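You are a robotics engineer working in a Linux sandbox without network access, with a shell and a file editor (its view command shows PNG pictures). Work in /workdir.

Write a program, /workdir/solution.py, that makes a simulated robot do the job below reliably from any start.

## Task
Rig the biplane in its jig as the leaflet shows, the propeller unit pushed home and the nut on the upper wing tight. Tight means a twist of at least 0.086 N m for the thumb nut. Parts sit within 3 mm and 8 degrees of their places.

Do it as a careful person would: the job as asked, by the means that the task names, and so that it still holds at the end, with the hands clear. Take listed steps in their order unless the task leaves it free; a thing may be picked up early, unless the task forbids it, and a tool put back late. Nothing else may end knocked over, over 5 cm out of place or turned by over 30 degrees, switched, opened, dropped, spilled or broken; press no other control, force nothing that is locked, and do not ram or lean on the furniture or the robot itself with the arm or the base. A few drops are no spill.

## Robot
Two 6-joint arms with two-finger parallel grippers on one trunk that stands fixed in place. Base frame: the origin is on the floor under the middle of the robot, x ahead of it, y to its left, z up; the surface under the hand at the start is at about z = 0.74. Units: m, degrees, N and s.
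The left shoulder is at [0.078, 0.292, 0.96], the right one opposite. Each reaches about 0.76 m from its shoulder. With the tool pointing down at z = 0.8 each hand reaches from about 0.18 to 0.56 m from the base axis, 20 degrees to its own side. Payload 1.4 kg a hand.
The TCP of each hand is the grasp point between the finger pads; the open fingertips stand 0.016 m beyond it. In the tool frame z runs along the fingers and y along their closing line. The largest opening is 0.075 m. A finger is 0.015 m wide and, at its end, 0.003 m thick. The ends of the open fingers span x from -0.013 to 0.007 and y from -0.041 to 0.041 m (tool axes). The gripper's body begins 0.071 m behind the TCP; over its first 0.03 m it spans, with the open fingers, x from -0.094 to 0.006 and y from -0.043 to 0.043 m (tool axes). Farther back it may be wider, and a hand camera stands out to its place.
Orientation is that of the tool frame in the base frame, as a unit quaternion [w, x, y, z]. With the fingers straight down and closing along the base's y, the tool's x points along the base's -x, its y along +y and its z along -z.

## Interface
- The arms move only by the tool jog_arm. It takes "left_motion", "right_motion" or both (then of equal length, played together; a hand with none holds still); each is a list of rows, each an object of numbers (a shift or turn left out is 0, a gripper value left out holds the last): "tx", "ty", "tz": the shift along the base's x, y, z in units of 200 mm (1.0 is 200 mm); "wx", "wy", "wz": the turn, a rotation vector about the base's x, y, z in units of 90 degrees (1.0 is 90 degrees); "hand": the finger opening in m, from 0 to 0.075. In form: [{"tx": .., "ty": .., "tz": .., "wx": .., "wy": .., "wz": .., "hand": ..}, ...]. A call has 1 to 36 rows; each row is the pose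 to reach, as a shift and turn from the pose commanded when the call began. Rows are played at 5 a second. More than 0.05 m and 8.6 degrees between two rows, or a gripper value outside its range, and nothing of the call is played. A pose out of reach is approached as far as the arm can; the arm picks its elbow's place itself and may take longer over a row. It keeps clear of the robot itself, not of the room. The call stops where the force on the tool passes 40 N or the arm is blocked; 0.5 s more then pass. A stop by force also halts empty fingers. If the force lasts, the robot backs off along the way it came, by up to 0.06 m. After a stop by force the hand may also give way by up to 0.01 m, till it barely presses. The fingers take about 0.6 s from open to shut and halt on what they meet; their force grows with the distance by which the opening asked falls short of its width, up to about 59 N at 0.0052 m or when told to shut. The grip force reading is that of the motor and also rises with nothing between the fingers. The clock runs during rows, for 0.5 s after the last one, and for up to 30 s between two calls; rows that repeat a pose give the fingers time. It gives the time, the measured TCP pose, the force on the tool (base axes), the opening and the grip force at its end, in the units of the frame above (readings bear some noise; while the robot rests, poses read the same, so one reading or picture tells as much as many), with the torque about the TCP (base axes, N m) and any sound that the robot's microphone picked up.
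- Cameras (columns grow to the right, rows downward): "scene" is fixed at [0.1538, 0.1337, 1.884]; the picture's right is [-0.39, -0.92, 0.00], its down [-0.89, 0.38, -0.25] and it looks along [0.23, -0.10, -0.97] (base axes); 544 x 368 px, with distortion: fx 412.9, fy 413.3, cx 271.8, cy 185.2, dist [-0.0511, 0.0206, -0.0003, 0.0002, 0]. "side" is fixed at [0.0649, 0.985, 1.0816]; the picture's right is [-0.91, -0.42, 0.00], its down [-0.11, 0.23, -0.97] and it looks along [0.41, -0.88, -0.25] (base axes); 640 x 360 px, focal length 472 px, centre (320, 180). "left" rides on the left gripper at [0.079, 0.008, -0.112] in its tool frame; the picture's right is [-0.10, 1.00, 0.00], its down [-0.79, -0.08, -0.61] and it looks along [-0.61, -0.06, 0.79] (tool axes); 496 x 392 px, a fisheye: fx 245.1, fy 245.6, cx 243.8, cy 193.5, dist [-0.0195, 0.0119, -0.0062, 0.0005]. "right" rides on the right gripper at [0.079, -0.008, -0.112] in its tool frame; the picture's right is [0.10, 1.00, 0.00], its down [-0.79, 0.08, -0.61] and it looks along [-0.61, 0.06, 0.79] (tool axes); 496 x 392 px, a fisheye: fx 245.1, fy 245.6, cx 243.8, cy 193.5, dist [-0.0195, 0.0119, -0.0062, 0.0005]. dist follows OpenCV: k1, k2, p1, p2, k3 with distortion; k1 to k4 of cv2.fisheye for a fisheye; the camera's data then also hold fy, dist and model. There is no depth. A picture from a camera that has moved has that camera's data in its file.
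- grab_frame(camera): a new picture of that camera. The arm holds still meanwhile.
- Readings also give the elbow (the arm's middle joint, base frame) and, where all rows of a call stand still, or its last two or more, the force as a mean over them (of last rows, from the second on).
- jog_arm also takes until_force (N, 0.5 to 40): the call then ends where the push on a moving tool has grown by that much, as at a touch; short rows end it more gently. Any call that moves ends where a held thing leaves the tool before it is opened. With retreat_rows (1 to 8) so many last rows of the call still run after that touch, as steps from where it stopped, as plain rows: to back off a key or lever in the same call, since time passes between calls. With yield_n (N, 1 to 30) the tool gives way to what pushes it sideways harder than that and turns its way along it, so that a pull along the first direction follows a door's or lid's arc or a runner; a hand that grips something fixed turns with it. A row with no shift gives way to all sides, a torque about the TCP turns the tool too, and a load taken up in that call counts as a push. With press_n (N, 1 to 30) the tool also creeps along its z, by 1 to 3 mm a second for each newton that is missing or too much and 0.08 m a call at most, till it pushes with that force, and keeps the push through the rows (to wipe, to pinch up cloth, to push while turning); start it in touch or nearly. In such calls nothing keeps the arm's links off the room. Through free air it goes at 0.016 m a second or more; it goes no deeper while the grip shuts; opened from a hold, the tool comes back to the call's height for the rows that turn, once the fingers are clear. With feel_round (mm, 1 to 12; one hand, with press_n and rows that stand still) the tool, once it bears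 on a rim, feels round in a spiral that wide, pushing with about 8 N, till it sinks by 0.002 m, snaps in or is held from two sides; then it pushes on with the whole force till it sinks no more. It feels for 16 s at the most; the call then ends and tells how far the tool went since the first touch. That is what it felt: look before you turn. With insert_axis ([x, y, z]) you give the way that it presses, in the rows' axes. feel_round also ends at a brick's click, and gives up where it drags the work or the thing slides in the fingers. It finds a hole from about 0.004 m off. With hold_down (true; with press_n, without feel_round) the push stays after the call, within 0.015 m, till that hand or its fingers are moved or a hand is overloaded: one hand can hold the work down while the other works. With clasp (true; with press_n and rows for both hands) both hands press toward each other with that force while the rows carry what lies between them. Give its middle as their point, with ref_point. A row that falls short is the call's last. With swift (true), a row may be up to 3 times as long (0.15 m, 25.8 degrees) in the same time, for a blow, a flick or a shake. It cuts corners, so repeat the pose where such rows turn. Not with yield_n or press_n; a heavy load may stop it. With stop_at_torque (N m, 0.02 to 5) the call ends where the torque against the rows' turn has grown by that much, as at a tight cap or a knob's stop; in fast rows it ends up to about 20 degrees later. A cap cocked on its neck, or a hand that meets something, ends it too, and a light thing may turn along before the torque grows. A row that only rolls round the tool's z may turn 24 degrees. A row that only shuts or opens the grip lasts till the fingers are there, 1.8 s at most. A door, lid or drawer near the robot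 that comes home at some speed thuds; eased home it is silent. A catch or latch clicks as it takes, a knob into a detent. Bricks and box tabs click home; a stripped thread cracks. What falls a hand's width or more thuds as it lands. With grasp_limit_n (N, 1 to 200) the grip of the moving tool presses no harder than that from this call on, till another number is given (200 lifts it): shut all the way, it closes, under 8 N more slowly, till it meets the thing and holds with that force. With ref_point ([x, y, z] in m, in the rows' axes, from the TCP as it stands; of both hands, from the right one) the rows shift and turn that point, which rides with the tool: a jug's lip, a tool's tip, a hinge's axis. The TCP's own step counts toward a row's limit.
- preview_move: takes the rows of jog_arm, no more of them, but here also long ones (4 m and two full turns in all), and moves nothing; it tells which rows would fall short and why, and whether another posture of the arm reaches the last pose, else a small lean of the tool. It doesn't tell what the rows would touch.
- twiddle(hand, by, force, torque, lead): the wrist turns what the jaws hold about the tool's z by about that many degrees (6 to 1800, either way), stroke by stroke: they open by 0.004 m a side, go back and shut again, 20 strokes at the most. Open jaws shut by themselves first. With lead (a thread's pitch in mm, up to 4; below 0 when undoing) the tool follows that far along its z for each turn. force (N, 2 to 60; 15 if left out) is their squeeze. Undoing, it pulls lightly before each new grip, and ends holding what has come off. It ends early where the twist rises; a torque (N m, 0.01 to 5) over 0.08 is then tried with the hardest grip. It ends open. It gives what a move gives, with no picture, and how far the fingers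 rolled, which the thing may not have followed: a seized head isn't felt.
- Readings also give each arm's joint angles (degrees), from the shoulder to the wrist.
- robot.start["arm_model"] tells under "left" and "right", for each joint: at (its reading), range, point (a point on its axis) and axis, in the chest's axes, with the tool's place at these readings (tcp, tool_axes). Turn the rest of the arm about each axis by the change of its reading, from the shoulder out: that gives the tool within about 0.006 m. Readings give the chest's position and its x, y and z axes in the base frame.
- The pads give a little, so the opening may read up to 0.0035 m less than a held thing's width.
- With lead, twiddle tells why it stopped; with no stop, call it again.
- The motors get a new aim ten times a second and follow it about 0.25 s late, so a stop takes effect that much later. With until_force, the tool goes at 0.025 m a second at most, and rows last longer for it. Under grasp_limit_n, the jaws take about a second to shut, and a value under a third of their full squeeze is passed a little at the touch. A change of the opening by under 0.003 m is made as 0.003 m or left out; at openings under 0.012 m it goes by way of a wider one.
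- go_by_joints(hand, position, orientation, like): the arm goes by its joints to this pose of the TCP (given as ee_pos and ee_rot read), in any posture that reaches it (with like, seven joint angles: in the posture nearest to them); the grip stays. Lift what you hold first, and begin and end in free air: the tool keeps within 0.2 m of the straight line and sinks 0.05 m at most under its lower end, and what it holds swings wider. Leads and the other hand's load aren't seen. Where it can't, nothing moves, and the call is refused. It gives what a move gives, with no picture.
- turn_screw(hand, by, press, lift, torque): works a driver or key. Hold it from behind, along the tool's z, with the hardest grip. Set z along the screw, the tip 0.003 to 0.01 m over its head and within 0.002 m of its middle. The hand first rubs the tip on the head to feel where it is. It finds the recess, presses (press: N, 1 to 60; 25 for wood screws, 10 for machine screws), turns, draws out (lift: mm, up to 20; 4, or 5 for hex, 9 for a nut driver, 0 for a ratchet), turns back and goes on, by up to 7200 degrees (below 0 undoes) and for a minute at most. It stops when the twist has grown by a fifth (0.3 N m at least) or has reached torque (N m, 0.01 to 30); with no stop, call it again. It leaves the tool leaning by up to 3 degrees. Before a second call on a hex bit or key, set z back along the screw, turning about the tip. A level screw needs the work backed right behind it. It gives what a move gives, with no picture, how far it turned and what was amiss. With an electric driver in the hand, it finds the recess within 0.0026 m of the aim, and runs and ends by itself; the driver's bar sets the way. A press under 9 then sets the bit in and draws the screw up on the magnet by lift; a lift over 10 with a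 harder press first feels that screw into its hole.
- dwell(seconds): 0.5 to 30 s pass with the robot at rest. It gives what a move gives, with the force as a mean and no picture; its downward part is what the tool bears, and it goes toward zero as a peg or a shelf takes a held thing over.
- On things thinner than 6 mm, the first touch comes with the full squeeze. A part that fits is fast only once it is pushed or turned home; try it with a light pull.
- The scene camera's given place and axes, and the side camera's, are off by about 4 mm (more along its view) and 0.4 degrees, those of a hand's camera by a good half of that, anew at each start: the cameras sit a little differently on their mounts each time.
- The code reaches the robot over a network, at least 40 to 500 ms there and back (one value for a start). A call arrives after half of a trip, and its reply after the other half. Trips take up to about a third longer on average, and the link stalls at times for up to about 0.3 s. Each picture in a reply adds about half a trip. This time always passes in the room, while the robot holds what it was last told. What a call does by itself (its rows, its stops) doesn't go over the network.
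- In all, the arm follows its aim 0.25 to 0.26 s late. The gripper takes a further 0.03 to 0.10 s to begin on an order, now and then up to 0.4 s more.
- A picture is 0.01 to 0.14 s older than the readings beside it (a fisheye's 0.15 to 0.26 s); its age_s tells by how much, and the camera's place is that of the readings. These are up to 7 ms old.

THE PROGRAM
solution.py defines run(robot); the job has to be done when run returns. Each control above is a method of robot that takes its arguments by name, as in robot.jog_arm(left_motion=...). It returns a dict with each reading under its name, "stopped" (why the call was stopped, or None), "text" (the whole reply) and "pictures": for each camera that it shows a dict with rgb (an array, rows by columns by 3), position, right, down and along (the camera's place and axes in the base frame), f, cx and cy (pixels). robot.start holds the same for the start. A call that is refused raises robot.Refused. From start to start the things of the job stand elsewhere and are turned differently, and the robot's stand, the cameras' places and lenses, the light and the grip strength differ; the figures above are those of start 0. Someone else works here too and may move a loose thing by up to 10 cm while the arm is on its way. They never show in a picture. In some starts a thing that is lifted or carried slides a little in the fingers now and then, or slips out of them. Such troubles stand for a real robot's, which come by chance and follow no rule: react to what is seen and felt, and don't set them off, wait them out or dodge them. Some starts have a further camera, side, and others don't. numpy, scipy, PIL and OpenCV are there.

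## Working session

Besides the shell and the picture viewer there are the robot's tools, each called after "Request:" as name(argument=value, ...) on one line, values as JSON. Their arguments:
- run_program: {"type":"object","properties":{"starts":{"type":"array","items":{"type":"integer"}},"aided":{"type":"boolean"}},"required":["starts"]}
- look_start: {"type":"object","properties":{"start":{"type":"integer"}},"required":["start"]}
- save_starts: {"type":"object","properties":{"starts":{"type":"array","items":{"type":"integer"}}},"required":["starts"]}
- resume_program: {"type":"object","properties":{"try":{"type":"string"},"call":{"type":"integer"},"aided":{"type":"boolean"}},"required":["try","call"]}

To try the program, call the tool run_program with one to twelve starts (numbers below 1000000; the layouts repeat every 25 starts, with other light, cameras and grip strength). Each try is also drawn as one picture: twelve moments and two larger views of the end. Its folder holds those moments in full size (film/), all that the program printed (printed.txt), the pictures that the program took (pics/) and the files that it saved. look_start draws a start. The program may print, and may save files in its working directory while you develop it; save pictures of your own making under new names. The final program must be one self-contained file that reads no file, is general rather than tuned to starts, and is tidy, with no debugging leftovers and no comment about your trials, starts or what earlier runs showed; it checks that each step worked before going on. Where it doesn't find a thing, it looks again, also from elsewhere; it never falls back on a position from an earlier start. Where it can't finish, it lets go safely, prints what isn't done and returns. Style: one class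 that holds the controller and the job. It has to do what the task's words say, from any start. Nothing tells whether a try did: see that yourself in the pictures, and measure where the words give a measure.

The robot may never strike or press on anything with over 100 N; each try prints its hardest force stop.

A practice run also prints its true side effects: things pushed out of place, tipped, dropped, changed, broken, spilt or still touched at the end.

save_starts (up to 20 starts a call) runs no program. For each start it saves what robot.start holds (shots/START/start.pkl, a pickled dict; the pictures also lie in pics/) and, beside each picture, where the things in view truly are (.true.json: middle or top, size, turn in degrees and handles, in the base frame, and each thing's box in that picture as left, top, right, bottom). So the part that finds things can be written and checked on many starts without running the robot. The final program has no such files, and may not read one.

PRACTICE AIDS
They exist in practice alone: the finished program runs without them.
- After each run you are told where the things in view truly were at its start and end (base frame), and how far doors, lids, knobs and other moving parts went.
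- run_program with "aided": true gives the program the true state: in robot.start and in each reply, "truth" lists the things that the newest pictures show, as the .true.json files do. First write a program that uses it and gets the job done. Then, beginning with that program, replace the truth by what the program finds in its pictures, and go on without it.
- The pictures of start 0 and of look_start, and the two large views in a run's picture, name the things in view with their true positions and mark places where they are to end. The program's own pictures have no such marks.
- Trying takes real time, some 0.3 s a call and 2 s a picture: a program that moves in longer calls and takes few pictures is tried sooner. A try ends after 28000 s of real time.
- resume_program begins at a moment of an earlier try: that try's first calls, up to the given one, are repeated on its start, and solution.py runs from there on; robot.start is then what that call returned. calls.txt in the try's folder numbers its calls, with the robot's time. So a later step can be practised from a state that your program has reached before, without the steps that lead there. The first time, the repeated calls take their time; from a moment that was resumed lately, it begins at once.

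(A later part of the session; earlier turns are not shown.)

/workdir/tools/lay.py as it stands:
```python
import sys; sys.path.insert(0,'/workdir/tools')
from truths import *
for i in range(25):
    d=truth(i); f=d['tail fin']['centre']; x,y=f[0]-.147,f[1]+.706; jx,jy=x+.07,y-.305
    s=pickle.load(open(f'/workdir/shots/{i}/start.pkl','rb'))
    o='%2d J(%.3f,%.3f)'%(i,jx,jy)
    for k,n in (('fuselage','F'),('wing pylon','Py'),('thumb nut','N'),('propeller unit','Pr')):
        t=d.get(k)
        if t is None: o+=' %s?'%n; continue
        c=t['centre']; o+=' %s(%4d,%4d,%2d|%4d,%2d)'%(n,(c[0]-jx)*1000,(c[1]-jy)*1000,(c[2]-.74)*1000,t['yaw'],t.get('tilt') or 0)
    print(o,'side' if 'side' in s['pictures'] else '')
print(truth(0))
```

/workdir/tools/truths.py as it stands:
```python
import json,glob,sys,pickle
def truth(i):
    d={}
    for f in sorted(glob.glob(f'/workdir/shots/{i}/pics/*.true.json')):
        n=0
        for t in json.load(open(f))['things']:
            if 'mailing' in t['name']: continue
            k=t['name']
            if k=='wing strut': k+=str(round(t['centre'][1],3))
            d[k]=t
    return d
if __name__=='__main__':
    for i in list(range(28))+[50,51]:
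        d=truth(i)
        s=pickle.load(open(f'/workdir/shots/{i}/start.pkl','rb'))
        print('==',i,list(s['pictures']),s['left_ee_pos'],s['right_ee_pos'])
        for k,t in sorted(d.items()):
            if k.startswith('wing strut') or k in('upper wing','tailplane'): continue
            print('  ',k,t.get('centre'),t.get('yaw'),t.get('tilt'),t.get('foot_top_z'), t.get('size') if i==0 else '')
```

```bash
cd /workdir && cat src/e_sense.py
```

```text
class Rigger:
    """The controller of both arms and the job."""

    def __init__(self, robot):
        self.robot, self.rng = robot, np.random.default_rng(0)
        self.nodes, self.state, self.covariance = {}, np.zeros(0), np.zeros((0, 0))
        self.shapes = {name: build(entry[0]()) for name, entry in FIXTURES.items()}
        self.shapes.update({name: build(part.model(), 5) for name, part in PARTS.items()})
        self.pieces = [Bag(link=link, jaw=jaw, shape=build(solids, spacing)) for link, jaw, spacing, solids in robot_pieces()]
        self.present, self.fitted, self.arms = [], [], {}
        start = robot.start
        self.lenses = {camera: lens_of(start["pictures"][camera]) for camera in HANDS + ("scene",)}
        self.add_node("scene", None, camera_pose(start["pictures"]["scene"]), six((5, 5, 10), 0.5))
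        for hand in HANDS:
            shoulder = np.add(start["chest position"], start["arm_model"][hand]["point"][0] * (X + Y))
            self.add_node(hand + " base", None, pose(shoulder), six(12, 1))
            errors = self.add_states(np.r_[np.array([1, 1.5, 1.5, 3, 3, 3, 0.01, 0.05, 0.1, 0.3, 0.4, 0.4]) * DEG, DRIFT])
            self.state[errors][6:12] = np.array([0, 0.05, 0.1, 0.6, 0.7, 0.5]) * DEG
            self.arms[hand] = Bag(base=pose(shoulder), errors=errors, q=None, command=None, width=OPEN, opening=OPEN, load=None,
                                  bias=np.zeros(6), band=DEAD_BAND.copy())
            mount = inverse(self.read_pose(start, hand)) @ camera_pose(start["pictures"][hand])
            self.add_node(hand, hand + " tool", mount, six(2, 0.3))
        self.note(start)
        for name in self.shapes:
            self.add_node(name, None, pose(), six(1, 1))

    # ---- what is believed

    def add_states(self, sigmas):
        span = slice(len(self.state), len(self.state) + len(sigmas))
        self.state = np.r_[self.state, 0 * sigmas]
        self.covariance = np.pad(self.covariance, (0, len(sigmas)))
        self.covariance[span, span] = np.diag(sigmas**2)
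        return span

    def add_node(self, name, parent, anchor, sigmas):
        self.nodes[name] = Bag(parent=parent, anchor=anchor, span=self.add_states(sigmas))

    def put(self, name, place, sigmas, parent=None):
        """Starts anew with the belief that a thing is at a pose, lying still or riding with a parent."""
        node = self.nodes[name]
        node.parent, node.anchor = parent, place if parent is None else inverse(self.where(parent)) @ place
        self.state[node.span], self.covariance[node.span], self.covariance[:, node.span] = 0, 0, 0
        self.loosen(name, sigmas)
        if name not in self.present:
            self.present.append(name)

    def loosen(self, name, sigmas):
        """Allows for a thing having shifted and turned about its middle."""
        node = self.nodes[name]
        middle = self.shapes[name].middle if name in self.shapes else np.zeros(3)
        root = lever(-node.anchor[:3, :3] @ middle) * sigmas
        self.covariance[node.span, node.span] += root @ root.T

    def forget(self, name):
        if name in self.present:
            self.present.remove(name)

    def flex(self, hand, q):
        """How far the links truly are from the motors' angles."""
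        offset, sag, drift = self.state[self.arms[hand].errors].reshape(3, 6)
        return offset + drift + sag * weight_torques(links(np.eye(4), q + offset))

    def frames(self, hand, q=None):
        q = self.arms[hand].q if q is None else q
        return links(self.where(hand + " base"), q + self.flex(hand, q))

    def reach(self, hand, tools):
        """The motors' angles that truly bring the tool to poses."""
        q = joints_for(self.where(hand + " base"), tools)
        return q - self.flex(hand, q - self.state[self.arms[hand].errors][:6])

    def where(self, name):
        if name.endswith(" tool"):
            return self.frames(name.split()[0])[6]
        node = self.nodes[name]
        own = shifted(node.anchor, self.state[node.span])
        return own if node.parent is None else self.where(node.parent) @ own

    def slopes(self, name):
        """How a thing shifts and turns about the origin with the filter's state."""
        if name is None:
            return np.zeros((6, len(self.state)))
        if name.endswith(" tool"):
            hand = name.split()[0]
            frames, out = self.frames(hand), self.slopes(hand + " base")
            twists = screws(frames)
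            out[:, self.arms[hand].errors] = np.hstack([twists, twists * weight_torques(frames), twists])
            return out
        node = self.nodes[name]
        out, axes = self.slopes(node.parent), np.eye(3) if node.parent is None else self.where(node.parent)[:3, :3]
        out[:, node.span] = lever(-self.where(name)[:3, 3]) @ np.kron(np.eye(2), axes)
        return out

    def middle(self, name):
        return apply(self.where(name), self.shapes[name].middle)

    def doubt(self, name, reference="jig", covariance=None):
        """By how much a thing or a tool may be off from where it is believed to be beside another."""
        point, radius = (self.middle(name), self.shapes[name].radius) if name in self.shapes else (self.where(name)[:3, 3], 0.03)
        slopes = np.r_[1, 1, 1, [0.6 * radius] * 3][:, None] * (lever(point) @ (self.slopes(name) - self.slopes(reference)))
        return np.sqrt(np.trace(slopes @ (self.covariance if covariance is None else covariance) @ slopes.T))

    @staticmethod
    def read_pose(reply, hand):
        return pose(reply[hand + "_ee_pos"], Rotation.from_quat(np.roll(reply[hand + "_ee_rot"], -1)).as_rotvec())

    def note(self, reply):
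        """Takes in the readings of a reply."""
        for hand, arm in self.arms.items():
            q = (np.delete(reply[hand + "_joint angles"], 2) - [0, 0, 90, 0, 90, 0]) * JOINT_SIGNS[hand] * DEG
            frames, weights = links(arm.base, q), 1 / six(0.1, 0.05)
            system = np.vstack([weights[:, None] * (lever(frames[6, :3, 3]) @ screws(frames)), np.eye(6) / (0.035 * DEG)])
            misses = np.r_[weights * difference(self.read_pose(reply, hand), frames[6]), np.zeros(6)]
            self.assume(hand, q + np.linalg.lstsq(system, misses, rcond=None)[0])
            arm.width = reply[hand + "_gripper_width"]

    def assume(self, hand, q):
        """Has the arm at these angles; what was learnt about its last posture fades with the way."""
        arm = self.arms[hand]
        way = 0 if arm.q is None else norm(q - arm.q)
        arm.q, drift = q, slice(arm.errors.stop - 6, arm.errors.stop)
        kept = np.exp(-way / 0.8)
        self.state[drift] *= kept
        self.covariance[drift] *= kept
        self.covariance[:, drift] *= kept
        self.covariance[drift, drift] += np.diag(DRIFT**2) * (1 - kept**2)
        self.loosen(hand + " base", six(0.3, 0) * np.sqrt(way))

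    # ---- seeing

    def arm_bodies(self, hand):
        frames, half = self.frames(hand), self.arms[hand].width / 2
        return [(piece.shape, frames[piece.link] @ pose(piece.jaw * half * Y)) for piece in self.pieces]

    def bodies(self):
        """The shapes and poses of all that is known, and which of them have no edges to rely on."""
        bodies = [(self.shapes[name], self.where(name)) for name in self.present] + self.arm_bodies("left") + self.arm_bodies("right")
        return bodies, [i for i in range(len(bodies)) if i >= len(self.present) or self.present[i] == "leaflet"]

    def edges_of(self, camera, names, spacing):
        bodies, vague = self.bodies()
        wanted = [self.present.index(name) for name in names]
        return outline(bodies, wanted, self.lenses[camera], self.where(camera), spacing, [i for i in vague if i not in wanted])

    def edge_rows(self, camera, edges):
        """The edge points' pixels as now believed, and how they move along their normals with the state."""
        groups = [(edges.body == i, self.present[i]) for i in np.unique(edges.body)]
        points = np.zeros_like(edges.point)
        for k, name in groups:
            points[k] = apply(self.where(name), edges.point[k])
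        pixels, slopes = edge_slopes(self.lenses[camera], self.where(camera), points, edges.normal)
        rows, eye = np.zeros((len(points), len(self.state))), self.slopes(camera)
        for k, name in groups:
            rows[k] = slopes[k] @ (self.slopes(name) - eye)
        return pixels, slopes, rows

    def edge_noise(self, camera, edges, sigma=0.5):
        return (sigma**2 + (0.3 * MM * self.lenses[camera].focal[0] / edges.depth)**2) / edges.weight

    def shoot(self, camera):
        image = self.robot.grab_frame(camera=camera)["pictures"][camera]["rgb"].astype(np.float32)
        return Bag(camera=camera, lens=self.lenses[camera], image=image, tint=np.zeros(3), seen={})

    def render(self, shot, stride, name=None):
        """Pixels on a grid, all over the picture or round one thing, and what they are believed to show."""
        low, high = np.zeros(2), shot.lens.size
        if name:
            corners = project(shot.lens, apply(inverse(self.where(shot.camera)) @ self.where(name), self.shapes[name].corners))
            low, high = np.clip([corners.min(0), corners.max(0) + 1], 0, high)
            stride = max(stride, int(np.sqrt(np.prod(high - low) / 3000)))
        pixels = np.stack(np.meshgrid(*(np.arange(int(a), int(b), stride) for a, b in zip(low, high))), -1)
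        bodies, vague = self.bodies()
        hit = cast(bodies, self.where(shot.camera), rays_of(shot.lens, pixels.reshape(-1, 2)))
        hit.pixel, hit.grid, hit.area = pixels.reshape(-1, 2), pixels.shape[:2], stride**2
        hit.vague = np.isin(hit.body, vague) | ~in_picture(shot.lens, hit.pixel)
        hit.seen = tone(shot.image[hit.pixel[:, 1], hit.pixel[:, 0]]) - shot.tint
        return hit

    def balance(self, shot):
        """Finds the picture's brightness and colour cast."""
        hit = self.render(shot, 11)
        usable = (hit.body >= 0) & ~hit.vague
        if usable.sum() > 10:
            shot.tint = shot.tint + np.median(hit.seen[usable] - tone(hit.colour[usable]), 0)

    def fit(self, shot, names, least=0.3):
        """Fits things' edges to a picture and, if they fit well enough, learns from it.  Gives how well."""
        camera, before, covariance = shot.camera, self.state.copy(), self.covariance
        scale, identity = 1, np.eye(len(before))
        for _ in range(3):
            edges = self.edges_of(camera, names, 9)
            if len(edges.depth) < 6:
                break
            _, slopes, _ = self.edge_rows(camera, edges)
            relative = self.slopes(names[0]) - self.slopes(camera)
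            loose = relative @ covariance @ relative.T
            spread = scale * np.sqrt(np.mean(((slopes @ loose) * slopes).sum(1)))
            if spread < 0.8:
                break
            step = best_step(match(shot.image, edges, int(min(3 * spread + 3, 48)), shot.tint), slopes, scale**2 * loose, self.rng)
            self.state = self.state + covariance @ relative.T @ np.linalg.solve(loose + 1e-12 * np.eye(6), step)
            if spread < 4:
                break
            scale *= 0.3
        for reach, sigmas in ((5, (2, 1.4, 1)), (3, (1, 0.7, 0.6))):
            edges = self.edges_of(camera, names, 5)
            if len(edges.depth) < 6:
                self.state = before
                return None
            match(shot.image, edges, reach, shot.tint)
            for sigma in sigmas:
                pixels, _, rows = self.edge_rows(camera, edges)
                miss, sure = choose(edges, ((pixels - edges.pixel) * edges.normal).sum(1), sigma)
                weighted = rows.T * sure / self.edge_noise(camera, edges, sigma)
                learnt = np.linalg.solve(identity + covariance @ weighted @ rows, covariance)
                self.state = before + learnt @ weighted @ (miss + rows @ (self.state - before))
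        counts = np.minimum(edges.contrast / 0.4, 1) * edges.weight
        for i in np.unique(edges.body):
            k = edges.body == i
            shot.seen[self.present[i]] = Bag(count=counts[k].sum(), fit=counts[k] @ sure[k] / (counts[k].sum() + 1e-9))
        quality = counts @ sure / (counts.sum() + 1)
        if quality >= least:
            self.covariance = (learnt + learnt.T) / 2
        else:
            self.state = before
        return quality

    def look(self, camera):
        """Takes a picture and learns from all the things that it shows."""
        shot = self.shoot(camera)
        self.balance(shot)
        parts = [name for name in self.present if name in PARTS]
        for name in parts:
            self.loosen(name, six(0.04, 0.03))
        doubts = {name: self.doubt(name) for name in self.present if name != "jig"}
        steady = ["jig"] + [name for name in doubts if doubts[name] < 1.5 * MM and self.nodes[name].parent is None and name != "leaflet"]
        shot.quality = self.fit(shot, steady)
        self.balance(shot)
        for name in sorted(doubts, key=lambda name: name in PARTS):
            if name not in steady:
                self.fit(shot, [name], 0.4)
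        return shot

    def evidence(self, shot, name):
        """For each of a part's paints, how much better each pixel fits it than what lies behind; and that scene."""
        self.forget(name)
        behind = self.render(shot, 2)
        expected = tone(behind.colour).reshape(behind.grid + (3,))
        seen = tone(cv2.blur(shot.image, (2, 2), anchor=(0, 0))[::2, ::2]) - shot.tint
        usual = np.nan_to_num([mismatch(seen, np.roll(expected, (i, j), (0, 1))) for i, j in ((0, 0), (1, 0), (-1, 0), (0, 1), (0, -1))], nan=3).min(0)
        usable = ~behind.vague.reshape(behind.grid)
        return {paint: np.clip(np.minimum(usual, 6) - np.minimum(mismatch(seen, tone(0.9 * np.array(PAINTS[paint]))), 6), -4, 4) * usable
                for paint in set(self.shapes[name].paints)}, behind

    def search(self, shot, name, near=None):
        """Looks for a loose part in a picture, anywhere on the bench or near a point.  Gives whether it was found."""
        shape, part, eye = self.shapes[name], PARTS[name], self.where(shot.camera)
        evidence, behind = self.evidence(shot, name)
        spots = apply(eye, rays_of(shot.lens, behind.pixel + 0.5) * behind.depth[:, None])
        odds = np.maximum(cv2.blur(evidence[part.paint], (2, 2)).ravel() - 0.8, 0)**2
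        odds *= (norm(np.maximum(np.abs(spots - self.middle("bench")) - np.ptp(self.shapes["bench"].corners, axis=0) / 2, 0)) < 0.12)
        if near is not None:
            odds *= norm(spots - near) < shape.radius + 0.06
        if odds.sum() < 4:
            return False
        terrain, some = self.terrain(), self.rng.permutation(len(shape.skin))[:120]
        points, paints = shape.skin[some], shape.skin_paints[some]

        def rest(places):
            world = apply(places, points)
            places[:, 2, 3] += (np.maximum(height_at(terrain, world), TABLE) - world[..., 2]).max(1)
            return places

        def merit(places):
            pixels = np.rint(project(shot.lens, apply(inverse(eye) @ places, points)) / 2 - 0.25).astype(int)
            u, v = np.clip(pixels, 0, np.array(behind.grid[::-1]) - 1).transpose(2, 0, 1)
            return sum(evidence[paint][v[:, paints == paint], u[:, paints == paint]].sum(1) for paint in set(paints))

        choices = []
        for up in part.ups:
            n = 2500
            places = turned(Z, self.rng.uniform(0, 2 * np.pi, n)) @ upright(up)
            spot, anchor = spots[self.rng.choice(len(odds), n, p=odds / odds.sum())], self.rng.choice(points[paints == part.paint], n)
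            ray = eye[:3, 3] - spot
            for _ in range(2):
                held = (places @ np.c_[anchor, np.ones(n)][..., None])[:, :3, 0]
                lift = np.clip(held[:, 2] - spot[:, 2], 0, 0.08) / ray[:, 2]
                places[:, :3, 3] += spot + lift[:, None] * ray - held
                places = rest(places)
            for size in (1, 0.6, 0.35, 0.2):
                elite = places[np.argsort(-merit(places))[:30]]
                steps = self.rng.normal(size=(360, 6)) * six((5, 5, 0), (5, 5, 12)) * size
                centred = shifted(np.repeat(elite, 12, 0) @ pose(shape.middle), steps) @ pose(-shape.middle)
                places = np.concatenate([elite, rest(centred)])
            choices.append(self.try_pose(shot, name, places[merit(places).argmax()], evidence))
        best = max(choices, key=lambda choice: choice.merit)
        self.forget(name)
        if best.merit > 0:
            self.put(name, best.place, six(1, 2))
            self.covariance[self.nodes[name].span, self.nodes[name].span] += best.covariance
        return best.merit > 0

    def try_pose(self, shot, name, place, evidence):
        """Fits a part from a guessed pose, leaving the beliefs about all else as they are, and rates it."""
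        span, coarse = self.nodes[name].span, max(1, norm(place[:3, 3] - self.where(shot.camera)[:3, 3]) / 0.5)
        self.put(name, place, six((3 * coarse, 3 * coarse, 1.5), (4, 4, 6)))
        state, covariance = self.state.copy(), self.covariance.copy()
        quality = self.fit(shot, [name], 0) or 0
        hit = self.render(shot, 1, name)
        own = (hit.body == self.present.index(name)) & in_picture(shot.lens, hit.pixel)
        paints, (u, v) = np.array(self.shapes[name].paints)[hit.face[own]], hit.pixel[own].T // 2
        total = sum(evidence[paint][v[paints == paint], u[paints == paint]].sum() for paint in set(paints))
        choice = Bag(place=self.where(name), covariance=self.covariance[span, span], merit=(total - 0.4 * own.sum()) * hit.area * quality)
        self.state, self.covariance = state, covariance
        return choice
```

```bash
cd /workdir && cat src/f_move.py src/g_job.py build.py lib/dbg.py
```

```text
    # ---- moving

    def terrain(self, *without, extra=()):
        """The height map of the room, the fixtures and the parts that lie still."""
        room = [box(-100, 135, -480, 480, 0, 905, "grey"), box(-100, 1020, -920, 920, 0, 600, "grey")]
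        bodies = [(build(room), pose())]
        if "bench" in self.present:
            (x0, y0, _), (x1, _, _) = self.shapes["bench"].corners.min(0) / MM, self.shapes["bench"].corners.max(0) / MM
            beyond = [box(x1 + 20, x1 + 300, -900, 900, 0, 900, "grey"), box(x0 - 100, x1, y0 - 600, y0 - 25, 0, 30, "grey"),
                      box(x1 - 190, x1, y0 - 600, y0 - 50, 0, 300, "grey")]
            bodies.append((build(beyond), self.where("bench")))
        bodies += [(self.shapes[name], self.where(name)) for name in self.present if name not in without and self.nodes[name].parent is None]
        return height_map(bodies + list(extra))

    def skins(self, hand, frames, width, load=True):
        """The skin points of an arm at many postures, piece by piece, the coarsest first, with their spacing."""
        for piece in sorted(self.pieces, key=lambda piece: -piece.shape.spacing):
            yield piece, frames[..., piece.link, :, :] @ pose(np.multiply.outer(piece.jaw * width / 2, Y))
        name = self.arms[hand].load
        if name and load:
            yield Bag(link=6, jaw=0, shape=self.shapes[name]), frames[..., 6, :, :] @ inverse(self.where(hand + " tool")) @ self.where(name)

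    def fits(self, hand, q, terrain, margin, width=None, load=True, floor=None):
        """Which postures keep a margin from the terrain to the sides and, unless given a floor margin, below."""
        width = max(self.arms[hand].width, self.arms[hand].opening) if width is None else width
        good = joint_room(q) > 0
        index = np.flatnonzero(good)
        frames, alive = self.frames(hand, q[index]), np.ones(len(index), bool)
        for piece, places in self.skins(hand, frames, np.broadcast_to(width, len(q))[index], load):
            if piece.link > 1 and alive.any():
                spacing, points = piece.shape.spacing, apply(places[alive], piece.shape.skin)
                below = (margin if floor is None else floor) + 0.25 * max(spacing - 5 * MM, 0)
                alive[alive] = (points[..., 2] - height_at(terrain, points, margin + 0.45 * spacing)).min(1) > below
        good[index] = alive
        return good

    def apart(self, hand, q, gap=0.025, other_q=None):
        """Which postures keep a gap from the other arm."""
        other, good = OTHER[hand], np.ones(len(q), bool)
        tree = cKDTree(np.vstack([apply(place, piece.shape.skin) for piece, place in self.skins(other, self.frames(other, other_q), np.array(OPEN))]))
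        for piece, places in self.skins(hand, self.frames(hand, q), np.full(len(q), self.arms[hand].opening)):
            shape, need = piece.shape, gap + 0.3 * piece.shape.spacing
            close = np.flatnonzero(good & (tree.query(apply(places, shape.middle))[0] < shape.radius + need))
            if len(close):
                points = apply(places[close], shape.skin[::max(1, int((0.012 / shape.spacing)**2))])
                good[close] = tree.query(points, distance_upper_bound=need)[0].min(1) >= need
        return good

    def send(self, hand, targets, opening=None, **options):
        """Plays commanded joint angles as rows.  Gives whether all were played."""
        arm, tools = self.arms[hand], []
        arm.opening = arm.opening if opening is None else opening
        for target in targets:
            ends = links(arm.base, np.array([tools[-1] if tools else arm.command, target]))[:, 6]
            step = difference(*ends)
            count = int(max(norm(step[:3]) / 0.046, norm(step[3:]) / (8 * DEG))) + 1
            tools += list(np.linspace(tools[-1] if tools else arm.command, target, count + 1)[1:])
        for first in range(0, len(tools), 36):
            batch = np.array(tools[first:first + 36])
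            origin, rows = links(arm.base, arm.command)[6], []
            for tool in links(arm.base, batch)[:, 6]:
                row = difference(tool, origin) / six(200, 90)
                rows.append(dict(zip(("tx", "ty", "tz", "wx", "wy", "wz"), map(float, row)), hand=float(arm.opening)))
            reply = self.robot.jog_arm(**{hand + "_motion": rows}, **options)
            self.note(reply)
            arm.command = batch[-1]
            if reply["stopped"] or "out of reach" in reply["text"]:
                self.resume(hand, arm.q)
                return False
        return True

    def resume(self, hand, q):
        """Goes to a posture by an absolute order, so that the commanded pose is known again."""
        arm = self.arms[hand]
        tool = links(arm.base, q)[6]
        like = np.insert(q / DEG * JOINT_SIGNS[hand] + [0, 0, 90, 0, 90, 0], 2, 0)
        turn = np.roll(Rotation.from_matrix(tool[:3, :3]).as_quat(), 1)
        try:
            self.note(self.robot.go_by_joints(hand=hand, position=tool[:3, 3].tolist(), orientation=turn.tolist(), like=like.tolist()))
            arm.command = q
        except self.robot.Refused:
            arm.command = arm.q

    def glide(self, hand, path, pace=1.0, opening=None):
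        """Goes through postures, leading each joint by its friction, and comes to rest without a push left."""
        arm, rows = self.arms[hand], []
        path = np.vstack([arm.q, path])
        tools = links(arm.base, path)[:, 6]
        lengths = [max(norm(step[:3]) / 0.036, norm(step[3:]) / (6 * DEG), np.abs(b - a).max() / (6 * DEG))
                   for step, a, b in zip(map(difference, tools[1:], tools[:-1]), path[:-1], path[1:])]
        marks = np.r_[0, np.cumsum(lengths) + 1e-9 * np.arange(1, len(path))]
        count = int(1.35 * marks[-1] / pace) + 2
        times = np.linspace(0, 1, count + 1)
        times = marks[-1] * (times - 0.3 * np.sin(2 * np.pi * times) / np.pi)
        goals = np.stack([np.interp(times, marks, joint) for joint in path.T], 1)
        ahead = np.clip(np.diff(goals, axis=0) / np.diff(times)[:, None] * min(marks[-1], 1) / (0.3 * DEG), -1, 1)
        rows = goals[1:] + arm.bias + ahead * arm.band
        done = self.send(hand, list(rows) + [rows[-1]] * 2 + [path[-1] + arm.bias], opening)
        if done:
            self.learn_friction(hand, path[-1], ahead[-1] * (np.abs(path[-1] - path[-2]) > 1 * DEG))
        return done

    def learn_friction(self, hand, goal, ways):
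        """Corrects the leads by how far the joints that ran these ways fell short of a goal."""
        arm = self.arms[hand]
        short = np.clip(goal - arm.q, -1 * DEG, 1 * DEG) * (np.abs(ways) > 0.99)
        arm.bias = arm.bias + 0.2 * short
        arm.band = np.clip(arm.band + 0.2 * short * ways, 0.5 * DEAD_BAND, 2 * DEAD_BAND)

    def route_is_free(self, hand, path, terrain, margin):
        """Whether a path of postures is free, with a margin that narrows toward its two ends."""
        q = np.vstack([np.linspace(a, b, int(np.abs(b - a).max() / (1.2 * DEG)) + 2) for a, b in zip(path[:-1], path[1:])])
        tips = self.frames(hand, q)[:, 6, :3, 3]
        ends = np.minimum(norm(tips - tips[0]), norm(tips - tips[-1]))
        near, far = q[(ends > 0.008) & (ends <= 0.05)], q[ends > 0.05]
        return (self.fits(hand, far, terrain, margin).all() and self.fits(hand, near, terrain, 0.002).all()
                and self.apart(hand, q[ends > 0.008][::2], 0.018).all())

    def travel(self, hand, goal, terrain=None):
        """Goes to a posture by a free way.  Gives whether it got there."""
        terrain = terrain or self.terrain()
        start, margin = self.arms[hand].q, 0.012 + min(2 * self.doubt(hand + " tool"), 0.03)
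        back, home = np.array([0, -1, 0.2, 0.8, 0, 0]), PARKED * [np.sign(self.arms[hand].base[1, 3]), 1, 1, 1, 1, 1]
        for attempt in range(90):
            vias = []
            if attempt:
                wild = min(attempt / 30, 1.5) * (attempt > 4)
                for end in (start, goal):
                    via = end + back * DEG * (5 * attempt if attempt <= 4 else self.rng.uniform(4, 30)) + self.rng.normal(size=6) * 8 * DEG * wild
                    vias.append(np.clip(via, JOINT_LOW + 0.02, JOINT_HIGH - 0.02))
                if attempt > 20 and attempt % 2:
                    vias.insert(1, np.r_[np.mean(vias, 0)[0], home[1:4], np.mean(vias, 0)[4:]] + self.rng.normal(size=6) * 8 * DEG)
            if self.route_is_free(hand, [start] + vias + [goal], terrain, margin):
                return self.glide(hand, vias + [goal])
        return False

    def park(self, hand):
        home = PARKED * [np.sign(self.arms[hand].base[1, 3]), 1, 1, 1, 1, 1]
        return norm(self.arms[hand].q - home) < 0.1 or self.travel(hand, home)

    def viewpoints(self, hand, target, names, reference="jig", distances=(0.13, 0.22)):
        """Free postures for a hand's camera to look at a point, those first that would tell most about some things."""
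        n, arm, terrain = 2500, self.arms[hand], self.terrain()
        offset = target - arm.base[:3, 3]
        turns = (turned(Z, np.arctan2(offset[1], offset[0])) @ turned(Y, self.rng.uniform(10, 120, n) * DEG)
                 @ turned(Z, self.rng.uniform(-70, 70, n) * DEG) @ turned(X, self.rng.uniform(-115, 115, n) * DEG) @ FLANGE)
        rays = unit(np.c_[self.rng.uniform(-0.45, 0.45, n), self.rng.uniform(-0.65, -0.15, n), np.ones(n)])
        local = apply(self.nodes[hand].anchor, rays * self.rng.uniform(*distances, n)[:, None])
        turns[:, :3, 3] = target - (turns[:, :3, :3] @ local[..., None])[..., 0]
        q = self.reach(hand, turns)
        q = q[joint_room(q) > 4 * DEG][:900]
        q = q[self.fits(hand, q, terrain, 0.014 + min(2 * self.doubt(hand + " tool"), 0.03))][:150]
        q = q[self.apart(hand, q, 0.04)][:30]
        nearby = [name for name in self.present if name in names + [reference]
                  or name not in ("bench", "leaflet") and norm(self.middle(name) - target) < 0.2]
        here, state, covariance, costs = arm.q, self.state, self.covariance, []
        for posture in q:
            self.state, self.covariance, arm.q = state.copy(), covariance.copy(), here
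            self.assume(hand, posture)
            learnt = self.forecast(hand, nearby)
            costs.append(sum(self.doubt(name, reference, learnt) for name in names) * (1 + 0.04 * norm(posture - here)))
        self.state, self.covariance, arm.q = state, covariance, here
        return q[np.argsort(costs)]

    def forecast(self, camera, names):
        """The covariance that a picture of these things would leave."""
        edges = self.edges_of(camera, names, 10)
        if not len(edges.depth):
            return self.covariance
        rows = self.edge_rows(camera, edges)[2]
        weighted = rows.T * np.minimum(edges.contrast / 0.5, 1)**2 / self.edge_noise(camera, edges)
        return np.linalg.solve(np.eye(len(self.state)) + self.covariance @ weighted @ rows, self.covariance)

    def view(self, hand, target, names, **options):
        """Brings a hand's camera to a good place for a look at a point.  Gives whether it got there."""
        return any(self.travel(hand, q) for q in self.viewpoints(hand, target, names, **options)[:4])

    # ---- taking stock

    def lay_out(self, origin):
        """Expects the fixtures and the parts in their holders as they belong round a jig at this pose."""
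        for name, (_, place, shift, turn) in FIXTURES.items():
            self.put(name, origin @ pose(np.array(place) * MM), six((shift, shift, 0.1), (0.02, 0.02, turn)))
        for name, part in PARTS.items():
            if part.holder:
                self.put(name, self.where(part.holder) @ pose(np.array(part.home) * MM), six((5, 5, 0.3), (1, 1, 2)))

    def find_bench(self):
        """Finds the bench and its fixtures in the scene camera's picture."""
        shot, cell = self.shoot("scene"), 0.004
        floor = np.stack(np.meshgrid(np.arange(0, 1.1, cell), np.arange(-1, 1, cell), [TABLE], indexing="ij"), -1)[:, :, 0]
        pixels = project(shot.lens, apply(inverse(self.where("scene")), floor)).astype(np.float32)
        above = chroma(tone(cv2.remap(shot.image, pixels, None, cv2.INTER_LINEAR, borderMode=cv2.BORDER_REPLICATE))).astype(np.float32)
        patch = np.stack(np.meshgrid(np.arange(-0.2, 0.2, cell), np.arange(-0.52, 0.54, cell), [0], indexing="ij"), -1)[:, :, 0]
        results = []
        for turn in np.arange(-20, 21, 2) * DEG:
            self.lay_out(turned(Z, turn))
            hit = cast(self.bodies()[0][:len(self.present)], pose((0, 0, 6)), unit(patch.reshape(-1, 3) - 6 * Z))
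            colours = np.where(np.isnan(hit.colour), PAINTS["birch"], hit.colour).reshape(patch.shape)
            _, merit, _, (j, i) = cv2.minMaxLoc(cv2.matchTemplate(above, chroma(tone(colours)).astype(np.float32), cv2.TM_CCOEFF_NORMED))
            results.append((merit, turn, floor[i, j] - patch[0, 0]))
        _, turn, place = max(results, key=lambda result: result[0])
        self.lay_out(pose(place, turn * Z))
        self.balance(shot)
        self.forget("leaflet")
        for name in sorted(self.present, key=lambda name: name != "bench"):
            self.fit(shot, [name], 0.3)
        self.balance(shot)
        self.find_leaflet(shot)
        gauge = self.slopes("jig")[[0, 1, 5]]
        gain = self.covariance @ gauge.T @ np.linalg.inv(gauge @ self.covariance @ gauge.T)
        self.covariance = self.covariance - 0.9999 * gain @ gauge @ self.covariance
        return shot

    def find_leaflet(self, shot):
        """Finds the leaflet, which stands somewhere behind the jig, by the bench that it hides."""
        self.forget("leaflet")
        hit = self.render(shot, 3)
        usable = (hit.body == self.present.index("bench")) & ~hit.vague
        hidden = np.where(mismatch(hit.seen, tone(hit.colour)) > 1.5, 1.0, -1.0) * usable
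        places = self.where("jig") @ pose(self.rng.uniform((0.18, -0.25, 0), (0.33, 0.25, 0), (3000, 3)), self.rng.normal(size=(3000, 1)) * 3 * DEG * Z)
        outlines = project(shot.lens, apply(inverse(self.where("scene")) @ places, self.shapes["leaflet"].corners)) / 3
        merits = []
        for corners in outlines:
            covered = cv2.fillConvexPoly(np.zeros(hit.grid, np.float32), cv2.convexHull(np.int32(16 * corners)), 1, shift=4)
            merits.append(covered.ravel() @ hidden)
        self.put("leaflet", places[np.argmax(merits)], six((6, 6, 0.1), (0.3, 0.3, 2)))
        self.fit(shot, ["leaflet"])

    def take_stock(self):
        """Finds all things and learns the arms' errors from a few views of the fixtures."""
        for hand in HANDS:
            self.resume(hand, PARKED * [np.sign(self.arms[hand].base[1, 3]), 1, 1, 1, 1, 1])
        shot = self.find_bench()
        for name, part in PARTS.items():
            if not part.holder:
                self.search(shot, name)
        for hand in HANDS:
            self.look(hand)
        for hand, fixtures in (("left", ("jig", "rack", "jig", "rack")), ("right", ("jig", "tray", "stand", "tray"))):
            for name, far in zip(fixtures, (0.32, 0.28, 0.24, 0.22)):
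                if self.view(hand, self.middle(name), [name, hand + " tool"], distances=(far, far + 0.06)):
                    self.look(hand)
            self.park(hand)

    def work(self):
        self.take_stock()


def run(robot):
    Rigger(robot).work()
import glob,sys
src=''.join(open(f).read() for f in sorted(glob.glob('/workdir/src/[a-x]_*.py')))
open('/workdir/lib/core.py','w').write(src)
if len(sys.argv)>1 and sys.argv[1]=='final': open('/workdir/solution.py','w').write(src)
else: open('/workdir/solution.py','w').write(src+open('/workdir/src/z_dev.py').read()+(open(sys.argv[1]).read() if len(sys.argv)>1 else ''))
import sys,pickle,time,glob; sys.path.insert(0,'/workdir/lib'); sys.path.insert(0,'/workdir/tools')
from core import *
np.set_printoptions(precision=2,suppress=True,linewidth=170)
def tile(ims,cols):
    H=max(i.shape[0] for i in ims); W=max(i.shape[1] for i in ims)
    ims=[cv2.copyMakeBorder(i,0,H-i.shape[0]+2,0,W-i.shape[1]+2,0) for i in ims]
    while len(ims)%cols: ims.append(np.zeros_like(ims[0]))
    return np.vstack([np.hstack(ims[r:r+cols]) for r in range(0,len(ims),cols)])
def draw(r,shot,scale=1.5,box=None,names=None,gamma=.8,text='',dots=True):
    im=shot.image[...,::-1]; x0,y0,x1,y1=box or (0,0,im.shape[1],im.shape[0])
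    im=cv2.copyMakeBorder(im,400,400,400,400,0)[y0+400:y1+400,x0+400:x1+400]
    im=np.clip((np.maximum(im,0)/max(np.percentile(im,99.5),1))**gamma*255,0,255).astype(np.uint8); im=cv2.resize(im,None,fx=scale,fy=scale,interpolation=cv2.INTER_CUBIC)
    if dots:
        e=r.edges_of(shot.camera,names or r.present,max(1,5/scale))
        for u in (e.pixel-[x0,y0]+.5)*scale-.5:
            if 1<=u[0]<im.shape[1]-1 and 0<=u[1]<im.shape[0]-1: im[int(round(u[1])),int(round(u[0]))]=(255,255,0); im[int(round(u[1])),int(round(u[0]))-1]=(90,0,90)
    if shot.camera in HANDS: im=im[::-1,::-1].copy()
    cv2.putText(im,text,(3,14),0,0.5,(255,0,255),1); return im
def around(r,shot,point,half=.04,size=400,**kw):
    P=apply(inverse(r.where(shot.camera)),point); u=np.clip(np.round(project(shot.lens,P)).astype(int),-100,650); h=int(np.clip(half/norm(P)*shot.lens.focal[0],8,240))
    return draw(r,shot,size/(2*h),(u[0]-h,u[1]-h,u[0]+h,u[1]+h),**kw)
class Still:
    def __init__(s,i): s.start=pickle.load(open(f'/workdir/shots/{i}/start.pkl','rb'))
    def grab_frame(s,camera): return s.start
def ypr(m):
    return Rotation.from_matrix(m[:3,:3]).as_euler('ZYX',degrees=True)
```

```bash
cd /workdir && ls v | head -80; ls runs; cat /tmp/t1.py; cat tools/refit.py; cat shots/0/pics/000_scene.true.json | head -c 3000; python3 tools/lay.py
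```

```text
a.png
b.png
m0.png
m18.png
m9.png
002_start1
004_start16
005_start1
006_start19
006_start3
007_start16
008_start16
009_start36
import sys; sys.path.insert(0,'/workdir/lib')
from dbg import *
from truths import truth
ims=[]
for i in map(int,sys.argv[1:]):
    t=time.time(); r=Rigger(Still(i)); t1=time.time(); shot=r.find_bench(); t2=time.time(); tr=truth(i); f=tr['tail fin']['centre']; J=np.array([f[0]-.077,f[1]+.401,.74])
    o='%d jig %s %.1f'%(i,(r.where('jig')[:3,3]-J)*1000,ypr(r.where('jig'))[0])
    for n,k in(('fuselage','fuselage'),('propeller','propeller unit'),('pylon','wing pylon'),('nut','thumb nut')):
        ok=r.search(shot,n)
        o+=' | '+n[:3]+(' %s y%.0f t%.0f/%.0f'%((np.round((r.middle(n)-r.where('jig')[:3,3]+J-tr[k]['centre'])*1000)).astype(int),(ypr(r.where(n))[0]-tr[k]['yaw']-90+180)%360-180,np.degrees(np.arccos(r.where(n)[2,2])),tr[k]['tilt']) if ok else ' none')
    print(o,'%.1f %.1f %.1f'%(t1-t,t2-t1,time.time()-t2),shot.tint); ims.append(around(r,shot,J+[.05,0,0],.5,600))
cv2.imwrite('/workdir/v/a.png',tile(ims[:6],3))
"""bundle adjustment of the numeric literals of model functions over snapshots (r, shot)"""
import ast,inspect,core
from dbg import *
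class Lit:
    def __init__(s,fn,skip=()):
        s.fn=fn; s.src=inspect.getsource(fn); s.tree=ast.parse(s.src); s.nodes=[]
        bad=set()
        for n in ast.walk(s.tree):
            if isinstance(n,ast.keyword): bad.add(id(n.value))
            if isinstance(n,ast.BinOp) and isinstance(n.op,ast.Div): bad.add(id(n.right))
        s.V0=s.verts()
        for n in sorted((n for n in ast.walk(s.tree) if isinstance(n,ast.Constant) and type(n.value) in(int,float)),key=lambda n:(n.lineno,n.col_offset)):
            if id(n) in bad or n.value==0 or n.value in skip: continue
            v=n.value; n.value=v+.01
            try: V=s.verts(); ok=V.shape==s.V0.shape
            except Exception: ok=False
            n.value=v
            if ok: n.d=(V-s.V0)/.01; n.v0=v; s.nodes.append(n)
    def solids(s):
        g=dict(vars(core)); exec(compile(s.tree,'x','exec'),g); return g[s.fn.__name__]()
    def verts(s): return np.vstack([x[0] for x in s.solids()])*MM
    def text(s,sd):
        L=s.src.split('\n')
        for n,e in sorted(zip(s.nodes,sd),key=lambda a:(-a[0].lineno,-a[0].col_offset)):
            l=L[n.lineno-1]; L[n.lineno-1]=l[:n.col_offset]+('%g'%n.v0)+('?' if e>.35 else '' if abs(n.value-n.v0)<.15 else '>%.1f'%n.value)+l[n.end_col_offset:]
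        return '\n'.join(L)
def model_of(name): return PARTS[name].model if name in PARTS else FIXTURES[name][0]
def refit(items,fns,passes=((4,1.5),(3,1),(3,.7),(3,.6)),psig=1.,skip={},camsig=six(2,1),thingsig=six(1,1),planar=()):
    """items: list of (r,shot,key) ; key(name)-> id under which that thing's pose is shared (None: skip the thing)"""
    lits={f:Lit(f,skip.get(f.__name__,())) for f in fns}; col={}; n=0
    for f,l in lits.items(): col[f]=n; n+=len(l.nodes)
    poses={}; npar=n
    for i,(r,shot,key) in enumerate(items):
        W={k:r.where(k) for k in r.present+[shot.camera]}; J=inverse(W['jig'])
        r.extra=[(sh,J@p) for sh,p in r.arm_bodies('left')+r.arm_bodies('right')]; r.W={k:J@v for k,v in W.items()}
        for k in r.present:
            if key(k) is not None: poses[key(k)]=[r.W[k],k]
        poses['cam',i]=[r.W[shot.camera],None]
    for k in poses: col[k]=n; n+=6
    for reach,sg in passes:
        shapes={f:build(l.solids()) for f,l in lits.items()}; H=np.zeros((n,n)); g=np.zeros(n); st=[]
        for i,(r,shot,key) in enumerate(items):
            B=[(shapes.get(model_of(k),r.shapes[k]),poses[key(k)][0] if key(k) is not None else r.W[k]) for k in r.present]; eye=poses['cam',i][0]
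            want=[j for j,k in enumerate(r.present) if key(k) is not None]
            e=outline(B+r.extra,want,shot.lens,eye,5,[j for j in range(len(B)+len(r.extra)) if j not in want])
            if len(e.depth)<6: continue
            match(shot.image,e,reach,shot.tint); P=np.zeros_like(e.point)
            for j in want: P[e.body==j]=apply(B[j][1],e.point[e.body==j])
            _,sl=edge_slopes(shot.lens,eye,P,e.normal); Jm=np.zeros((len(P),n)); c=col['cam',i]; Jm[:,c:c+6]=-sl@lever(-eye[:3,3])
            for j in want:
                k=e.body==j; name=r.present[j]; c=col[key(name)]; Jm[k,c:c+6]=sl[k]@lever(-B[j][1][:3,3]); f=model_of(name)
                if f in lits and k.any():
                    gl=sl[k,:3]@B[j][1][:3,:3]; t=e.share[k,None]
                    for a,nd in enumerate(lits[f].nodes): Jm[k,col[f]+a]=((nd.d[e.edge[k,0]]*(1-t)+nd.d[e.edge[k,1]]*t)*gl).sum(1)
            m,w=choose(e,np.zeros(len(P)),sg); st.append((np.sqrt((w*m*m).sum()/(w.sum()+1e-9)),w.mean())); w=w*e.weight/sg**2
            nz=np.flatnonzero(np.abs(Jm).sum(0)); Jm=Jm[:,nz]; H[np.ix_(nz,nz)]+=Jm.T@(Jm*w[:,None]); g[nz]+=Jm.T@(w*m)
        pri=np.full(n,1/psig**2)
        for k,(p,name) in poses.items():
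            c=col[k]; pri[c:c+6]=1/(camsig if name is None else six(.001,.001) if name=='jig' else six((1,1,.001),(.001,.001,1)) if name in FIXTURES or name in planar else thingsig)**2
        C=np.linalg.inv(H+np.diag(pri)); d=C@g
        for f,l in lits.items():
            for a,nd in enumerate(l.nodes): nd.value+=float(d[col[f]+a])
        for k in poses: poses[k][0]=shifted(poses[k][0],d[col[k]:col[k]+6])
    print('rms %.2f inl %.2f'%tuple(np.mean(st,0)))
    for f,l in lits.items(): print(l.text(np.sqrt(np.diag(C))[col[f]:col[f]+len(l.nodes)]))
    return poses,lits
{"time_s": 0.0, "things": [{"name": "lower wing", "centre": [0.395, 0.42, 0.76], "size": [0.28, 0.052, 0.011], "yaw": -90.0, "tilt": 0, "foot_top_z": [0.755, 0.766], "box": [92, 224, 175, 275]}, {"name": "upper wing", "centre": [0.477, 0.42, 0.757], "size": [0.28, 0.052, 0.004], "yaw": -90.0, "tilt": 0, "foot_top_z": [0.755, 0.759], "box": [83, 193, 174, 247]}, {"name": "tailplane", "centre": [0.557, 0.42, 0.756], "size": [0.108, 0.038, 0.003], "yaw": -90.0, "tilt": 0, "foot_top_z": [0.755, 0.758], "box": [104, 182, 141, 204]}, {"name": "fuselage", "centre": [0.513, 0.014, 0.779], "size": [0.07, 0.193, 0.101], "yaw": 15.0, "tilt": 10, "foot_top_z": [0.711, 0.847], "box": [232, 124, 297, 174]}, {"name": "wing strut", "centre": [0.537, -0.214, 0.775], "size": [0.003, 0.023, 0.06], "yaw": -90.0, "tilt": 0, "foot_top_z": [0.745, 0.805], "box": [328, 108, 334, 121]}, {"name": "wing strut", "centre": [0.537, -0.25, 0.775], "size": [0.003, 0.023, 0.06], "yaw": -90.0, "tilt": 0, "foot_top_z": [0.745, 0.805], "box": [338, 103, 345, 116]}, {"name": "wing pylon", "centre": [0.347, 0.034, 0.751], "size": [0.012, 0.034, 0.022], "yaw": -166.0, "tilt": 0, "foot_top_z": [0.74, 0.762], "box": [273, 203, 284, 214]}, {"name":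 "tail fin", "centre": [0.542, -0.286, 0.77], "size": [0.003, 0.035, 0.051], "yaw": -90.0, "tilt": 2, "foot_top_z": [0.744, 0.796], "box": [348, 97, 354, 111]}, {"name": "propeller unit", "centre": [0.411, -0.25, 0.771], "size": [0.096, 0.048, 0.022], "yaw": -90.0, "tilt": 0, "foot_top_z": [0.76, 0.782], "box": [348, 140, 378, 160]}, {"name": "thumb nut", "centre": [0.596, -0.044, 0.746], "size": [0.02, 0.02, 0.013], "yaw": 96.0, "tilt": 0, "foot_top_z": [0.74, 0.753], "box": [265, 118, 272, 126]}, {"name": "mailing box lid flap", "centre": [0.3, -0.431, 0.741], "handles": [[0.3, -0.421, 0.741]], "moves": "turns", "axis": [1.0, 0.0, 0.0], "pivot": [0.3, -0.45, 0.741], "now": 0.0, "shut_open": [90.0, 0.0], "box": [413, 133, 450, 188]}, {"name": "mailing box lid", "centre": [0.3, -0.523, 0.741], "moves": "turns", "axis": [1.0, 0.0, 0.0], "pivot": [0.3, -0.598, 0.741], "now": 0.0, "shut_open": [90.0, 0.0], "box": [421, 116, 495, 188]}, {"name": "mailing box left lid wing", "centre": [0.191, -0.521, 0.741], "handles": [[0.179, -0.51, 0.741]], "moves": "turns", "axis": [0.0, 1.0, 0.0], "pivot": [0.208, -0.523, 0.741], "now": 0.0, "shut_open": [90.0, 0.0], "box": [453, 169, 494, 196]}, {"name": "mailing box right lid wing", "centre": [0.409, -0.521, 0.741], "handles": [[0.421, -0.51, 0.741]], "moves": "turns", "axis": [0.0, -1.0, 0.0], "pivot": [0.392, -0.523, 0.741], "now": 0.0, "shut_open": [90.0, 0.0], "box": [421, 112, 458, 131]}, {"name": "mailing box back wall", "centre": [0.3, -0.62, 0.741], "moves": "turns", "axis": [1.0, 0.0, 0.0], "pivot": [0.3, -0.643, 0.741], "now": -0.0, "shut_open": [90.0, 0.0], "box": [475, 131, 509, 170]}, {"name": "mailing box left back ear", "centre": [0.181, -0.621, 0.741], "handles": [[0.19, -0.601, 0.741]], "move 0 J(0.465,0.115) F(  47,-100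,39|  15,10) Py(-118, -80,11|-166, 0) N( 130,-158, 6|  96, 0) Pr( -54,-365,31| -90, 0) side
 1 J(0.415,0.015) F(  38,-182,38|  18, 9) Py(-101, -29,11|-170, 0) N(-105,-117, 6|  10, 0) Pr(  -5,-363,16| -91, 0) side
 2 J(0.465,-0.085) F( -62,-250,34|  88,13) Py( 173,-281,11|-179, 0) N(-100, -71, 6| 141, 0) Pr(  -8,-367,16| -92, 0) side
 3 J(0.465,0.115) F(   4, -16,40|-115,13) Py(-137, -23,11| 172, 0) N(-109,-130, 6| -54, 0) Pr( -54,-365,31| -90, 0) side
 4 J(0.415,-0.085) F(  59, -49,38|  55, 9) Py( 136,-306, 6|  66,90) N( -85, -98, 6|  41, 0) Pr( -53,-365,31| -90, 0) side
 5 J(0.415,0.115) F(  -5,  17,38| 115,14) Py( 148,-436,11| -32, 0) N( 185,-383, 6| 135, 0) Pr( -53,-365,31| -90, 0) side
 6 J(0.465,0.015) F( 112,-193,35|-157,15) Py(-128,-281,11| -85, 0) N( 228,-300, 6| -67, 0) Pr( -54,-364,31| -90, 0) side
 7 J(0.415,-0.085) F(  61, -64,49|  65, 1) Py(-129,-108,11| 170, 0) N( -94,-231, 9| -86,90) Pr( -59,-364,31| -90, 0) side
 8 J(0.465,0.015) F(  39,-208,35|-174,14) Py(-123,-182,11|   8, 0) N(-108,-406, 6| 140, 0) Pr( -54,-364,31| -90, 0) side
 9 J(0.465,-0.035) F(  82, 106,35| -98,15) Py( 149,-269,11|-146, 0) N(  95,-138, 6|   9, 0) Pr( -54,-365,31| -90, 0) side
10 J(0.415,0.065) F(  64,   8,42| 178,12) Py( 212,-261,11|  10, 0) N( 135,-156, 6| -99, 0) Pr( -53,-364,31| -90, 0) side
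11 J(0.415,0.015) F( -16, -88,38| -97, 9) Py( 254,-263,11|  47, 0) N(  71,-284, 9|   7,90) Pr( -60,-359,31| -90, 0) side
12 J(0.465,-0.035) F(  23,   3,58| 143, 1) Py( 194,-251,11|  58, 0) N(-109,-128, 6|-123, 0) Pr( -54,-365,31| -90, 0) side
13 J(0.465,0.015) F( -43, -55,38| 164,14) Py( 119,-451,11|  86, 0) N( 284,-252, 6| -54, 0) Pr( -53,-365,31| -86, 0) side
14 J(0.465,-0.035) F( -10, -86,38|  98,14) Py( 255,-269,11|-159, 0) N( -20,-448, 9| 174,90) Pr( -54,-365,31| -90, 0) side
15 J(0.465,0.065) F( 107, -11,42|  -7,12) Py(-121,-159,11| 180, 0) N(-113,-372, 6| 131, 0) Pr( -14,-363,21| -97,26) side
16 J(0.515,-0.035) F(  28,-214,57| -90, 0) Py(-104,-106,11| -38, 0) N(-114,-398, 6|-160, 0) Pr( -53,-365,31| -90, 0) side
17 J(0.465,0.015) F(-109, -54,33|  18,12) Py(-118,-424,11|  19, 0) N( 111,-140, 6|-123, 0) Pr( -53,-361,31| -88, 0) side
18 J(0.415,0.115) F(  -7,  -3,40| -63,13) Py( 247,-430,11|-169, 0) N( 191,-176, 6| -63, 0) Pr( -53,-365,31| -90, 0) side
19 J(0.415,0.065) F( -71, -59,33|  21,12) Py( 140,-145,11| -73, 0) N( 143,-253, 6|  56, 0) Pr(  -6,-363,16| -85, 0) side
20 J(0.465,-0.085) F( -44,  24,38|  90,14) Py(-103, -43,11| -18, 0) N(-108, -87, 6|   4, 0) Pr( -54,-365,31| -90, 0) side
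21 J(0.465,-0.085) F(  68, -76,49|  53, 1) Py(-103,-104,11|-179, 0) N( 157,-229, 6|  43, 0) Pr( -54,-365,31| -90, 0) side
22 J(0.465,-0.035) F( 131,-131,35|-180,15) Py(-120,-227,11|-144, 0) N( 284,-340, 6| -15, 0) Pr( -54,-365,31| -90, 0) side
23 J(0.465,-0.085) F( -47, -36,55| -25, 3) Py( -24,-235,16|  10, 0) N(  11,-243,11|  80, 0) Pr( -54,-365,31| -90, 0) side
24 J(0.465,0.115) F( -69, -50,33|-153,12) Py(  14,-224,16| 105, 0) N( 184,-275, 6|-149, 0) Pr(   7,-368,16| -71, 0) side
{'lower wing': {'name': 'lower wing', 'centre': [0.395, 0.42, 0.76], 'size': [0.28, 0.052, 0.011], 'yaw': -90.0, 'tilt': 0, 'foot_top_z': [0.755, 0.766], 'box': [215, 245, 332, 329]}, 'upper wing': {'name': 'upper wing', 'centre': [0.477, 0.42, 0.757], 'size': [0.28, 0.052, 0.004], 'yaw': -90.0, 'tilt': 0, 'foot_top_z': [0.755, 0.759], 'box': [166, 238, 290, 314]}, 'tailplane': {'name': 'tailplane', 'centre': [0.557, 0.42, 0.756], 'size': [0.108, 0.038, 0.003], 'yaw': -90.0, 'tilt': 0, 'foot_top_z': [0.755, 0.758], 'box': [168, 247, 220, 275]}, 'fuselage': {'name': 'fuselage', 'centre': [0.513, 0.014, 0.779], 'size': [0.07, 0.193, 0.101], 'yaw': 15.0, 'tilt': 10, 'foot_top_z': [0.711, 0.847], 'box': [312, 163, 344, 209]}, 'wing strut-0.214': {'name': 'wing strut', 'centre': [0.537, -0.214, 0.775], 'size': [0.003, 0.023, 0.06], 'yaw': -90.0, 'tilt': 0, 'foot_top_z': [0.745, 0.805], 'box': [345, 160, 354, 178]}, 'wing strut-0.25': {'name': 'wing strut', 'centre': [0.537, -0.25, 0.775], 'size': [0.003, 0.023, 0.06], 'yaw': -90.0, 'tilt': 0, 'foot_top_z': [0.745, 0.805], 'box': [350, 158, 358, 175]}, 'wing pylon': {'name': 'wing pylon', 'centre': [0.347, 0.034, 0.751], 'size': [0.012, 0.034, 0.022], 'yaw': -166.0, 'tilt': 0, 'foot_top_z': [0.74, 0.762], 'box': [385, 207, 392, 221]}, 'tail fin': {'name':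 'tail fin', 'centre': [0.542, -0.286, 0.77], 'size': [0.003, 0.035, 0.051], 'yaw': -90.0, 'tilt': 2, 'foot_top_z': [0.744, 0.796], 'box': [356, 160, 363, 173]}, 'propeller unit': {'name': 'propeller unit', 'centre': [0.411, -0.25, 0.771], 'size': [0.096, 0.048, 0.022], 'yaw': -90.0, 'tilt': 0, 'foot_top_z': [0.76, 0.782], 'box': [388, 169, 408, 180]}, 'thumb nut': {'name': 'thumb nut', 'centre': [0.596, -0.044, 0.746], 'size': [0.02, 0.02, 0.013], 'yaw': 96.0, 'tilt': 0, 'foot_top_z': [0.74, 0.753], 'box': [300, 190, 307, 196]}}
```

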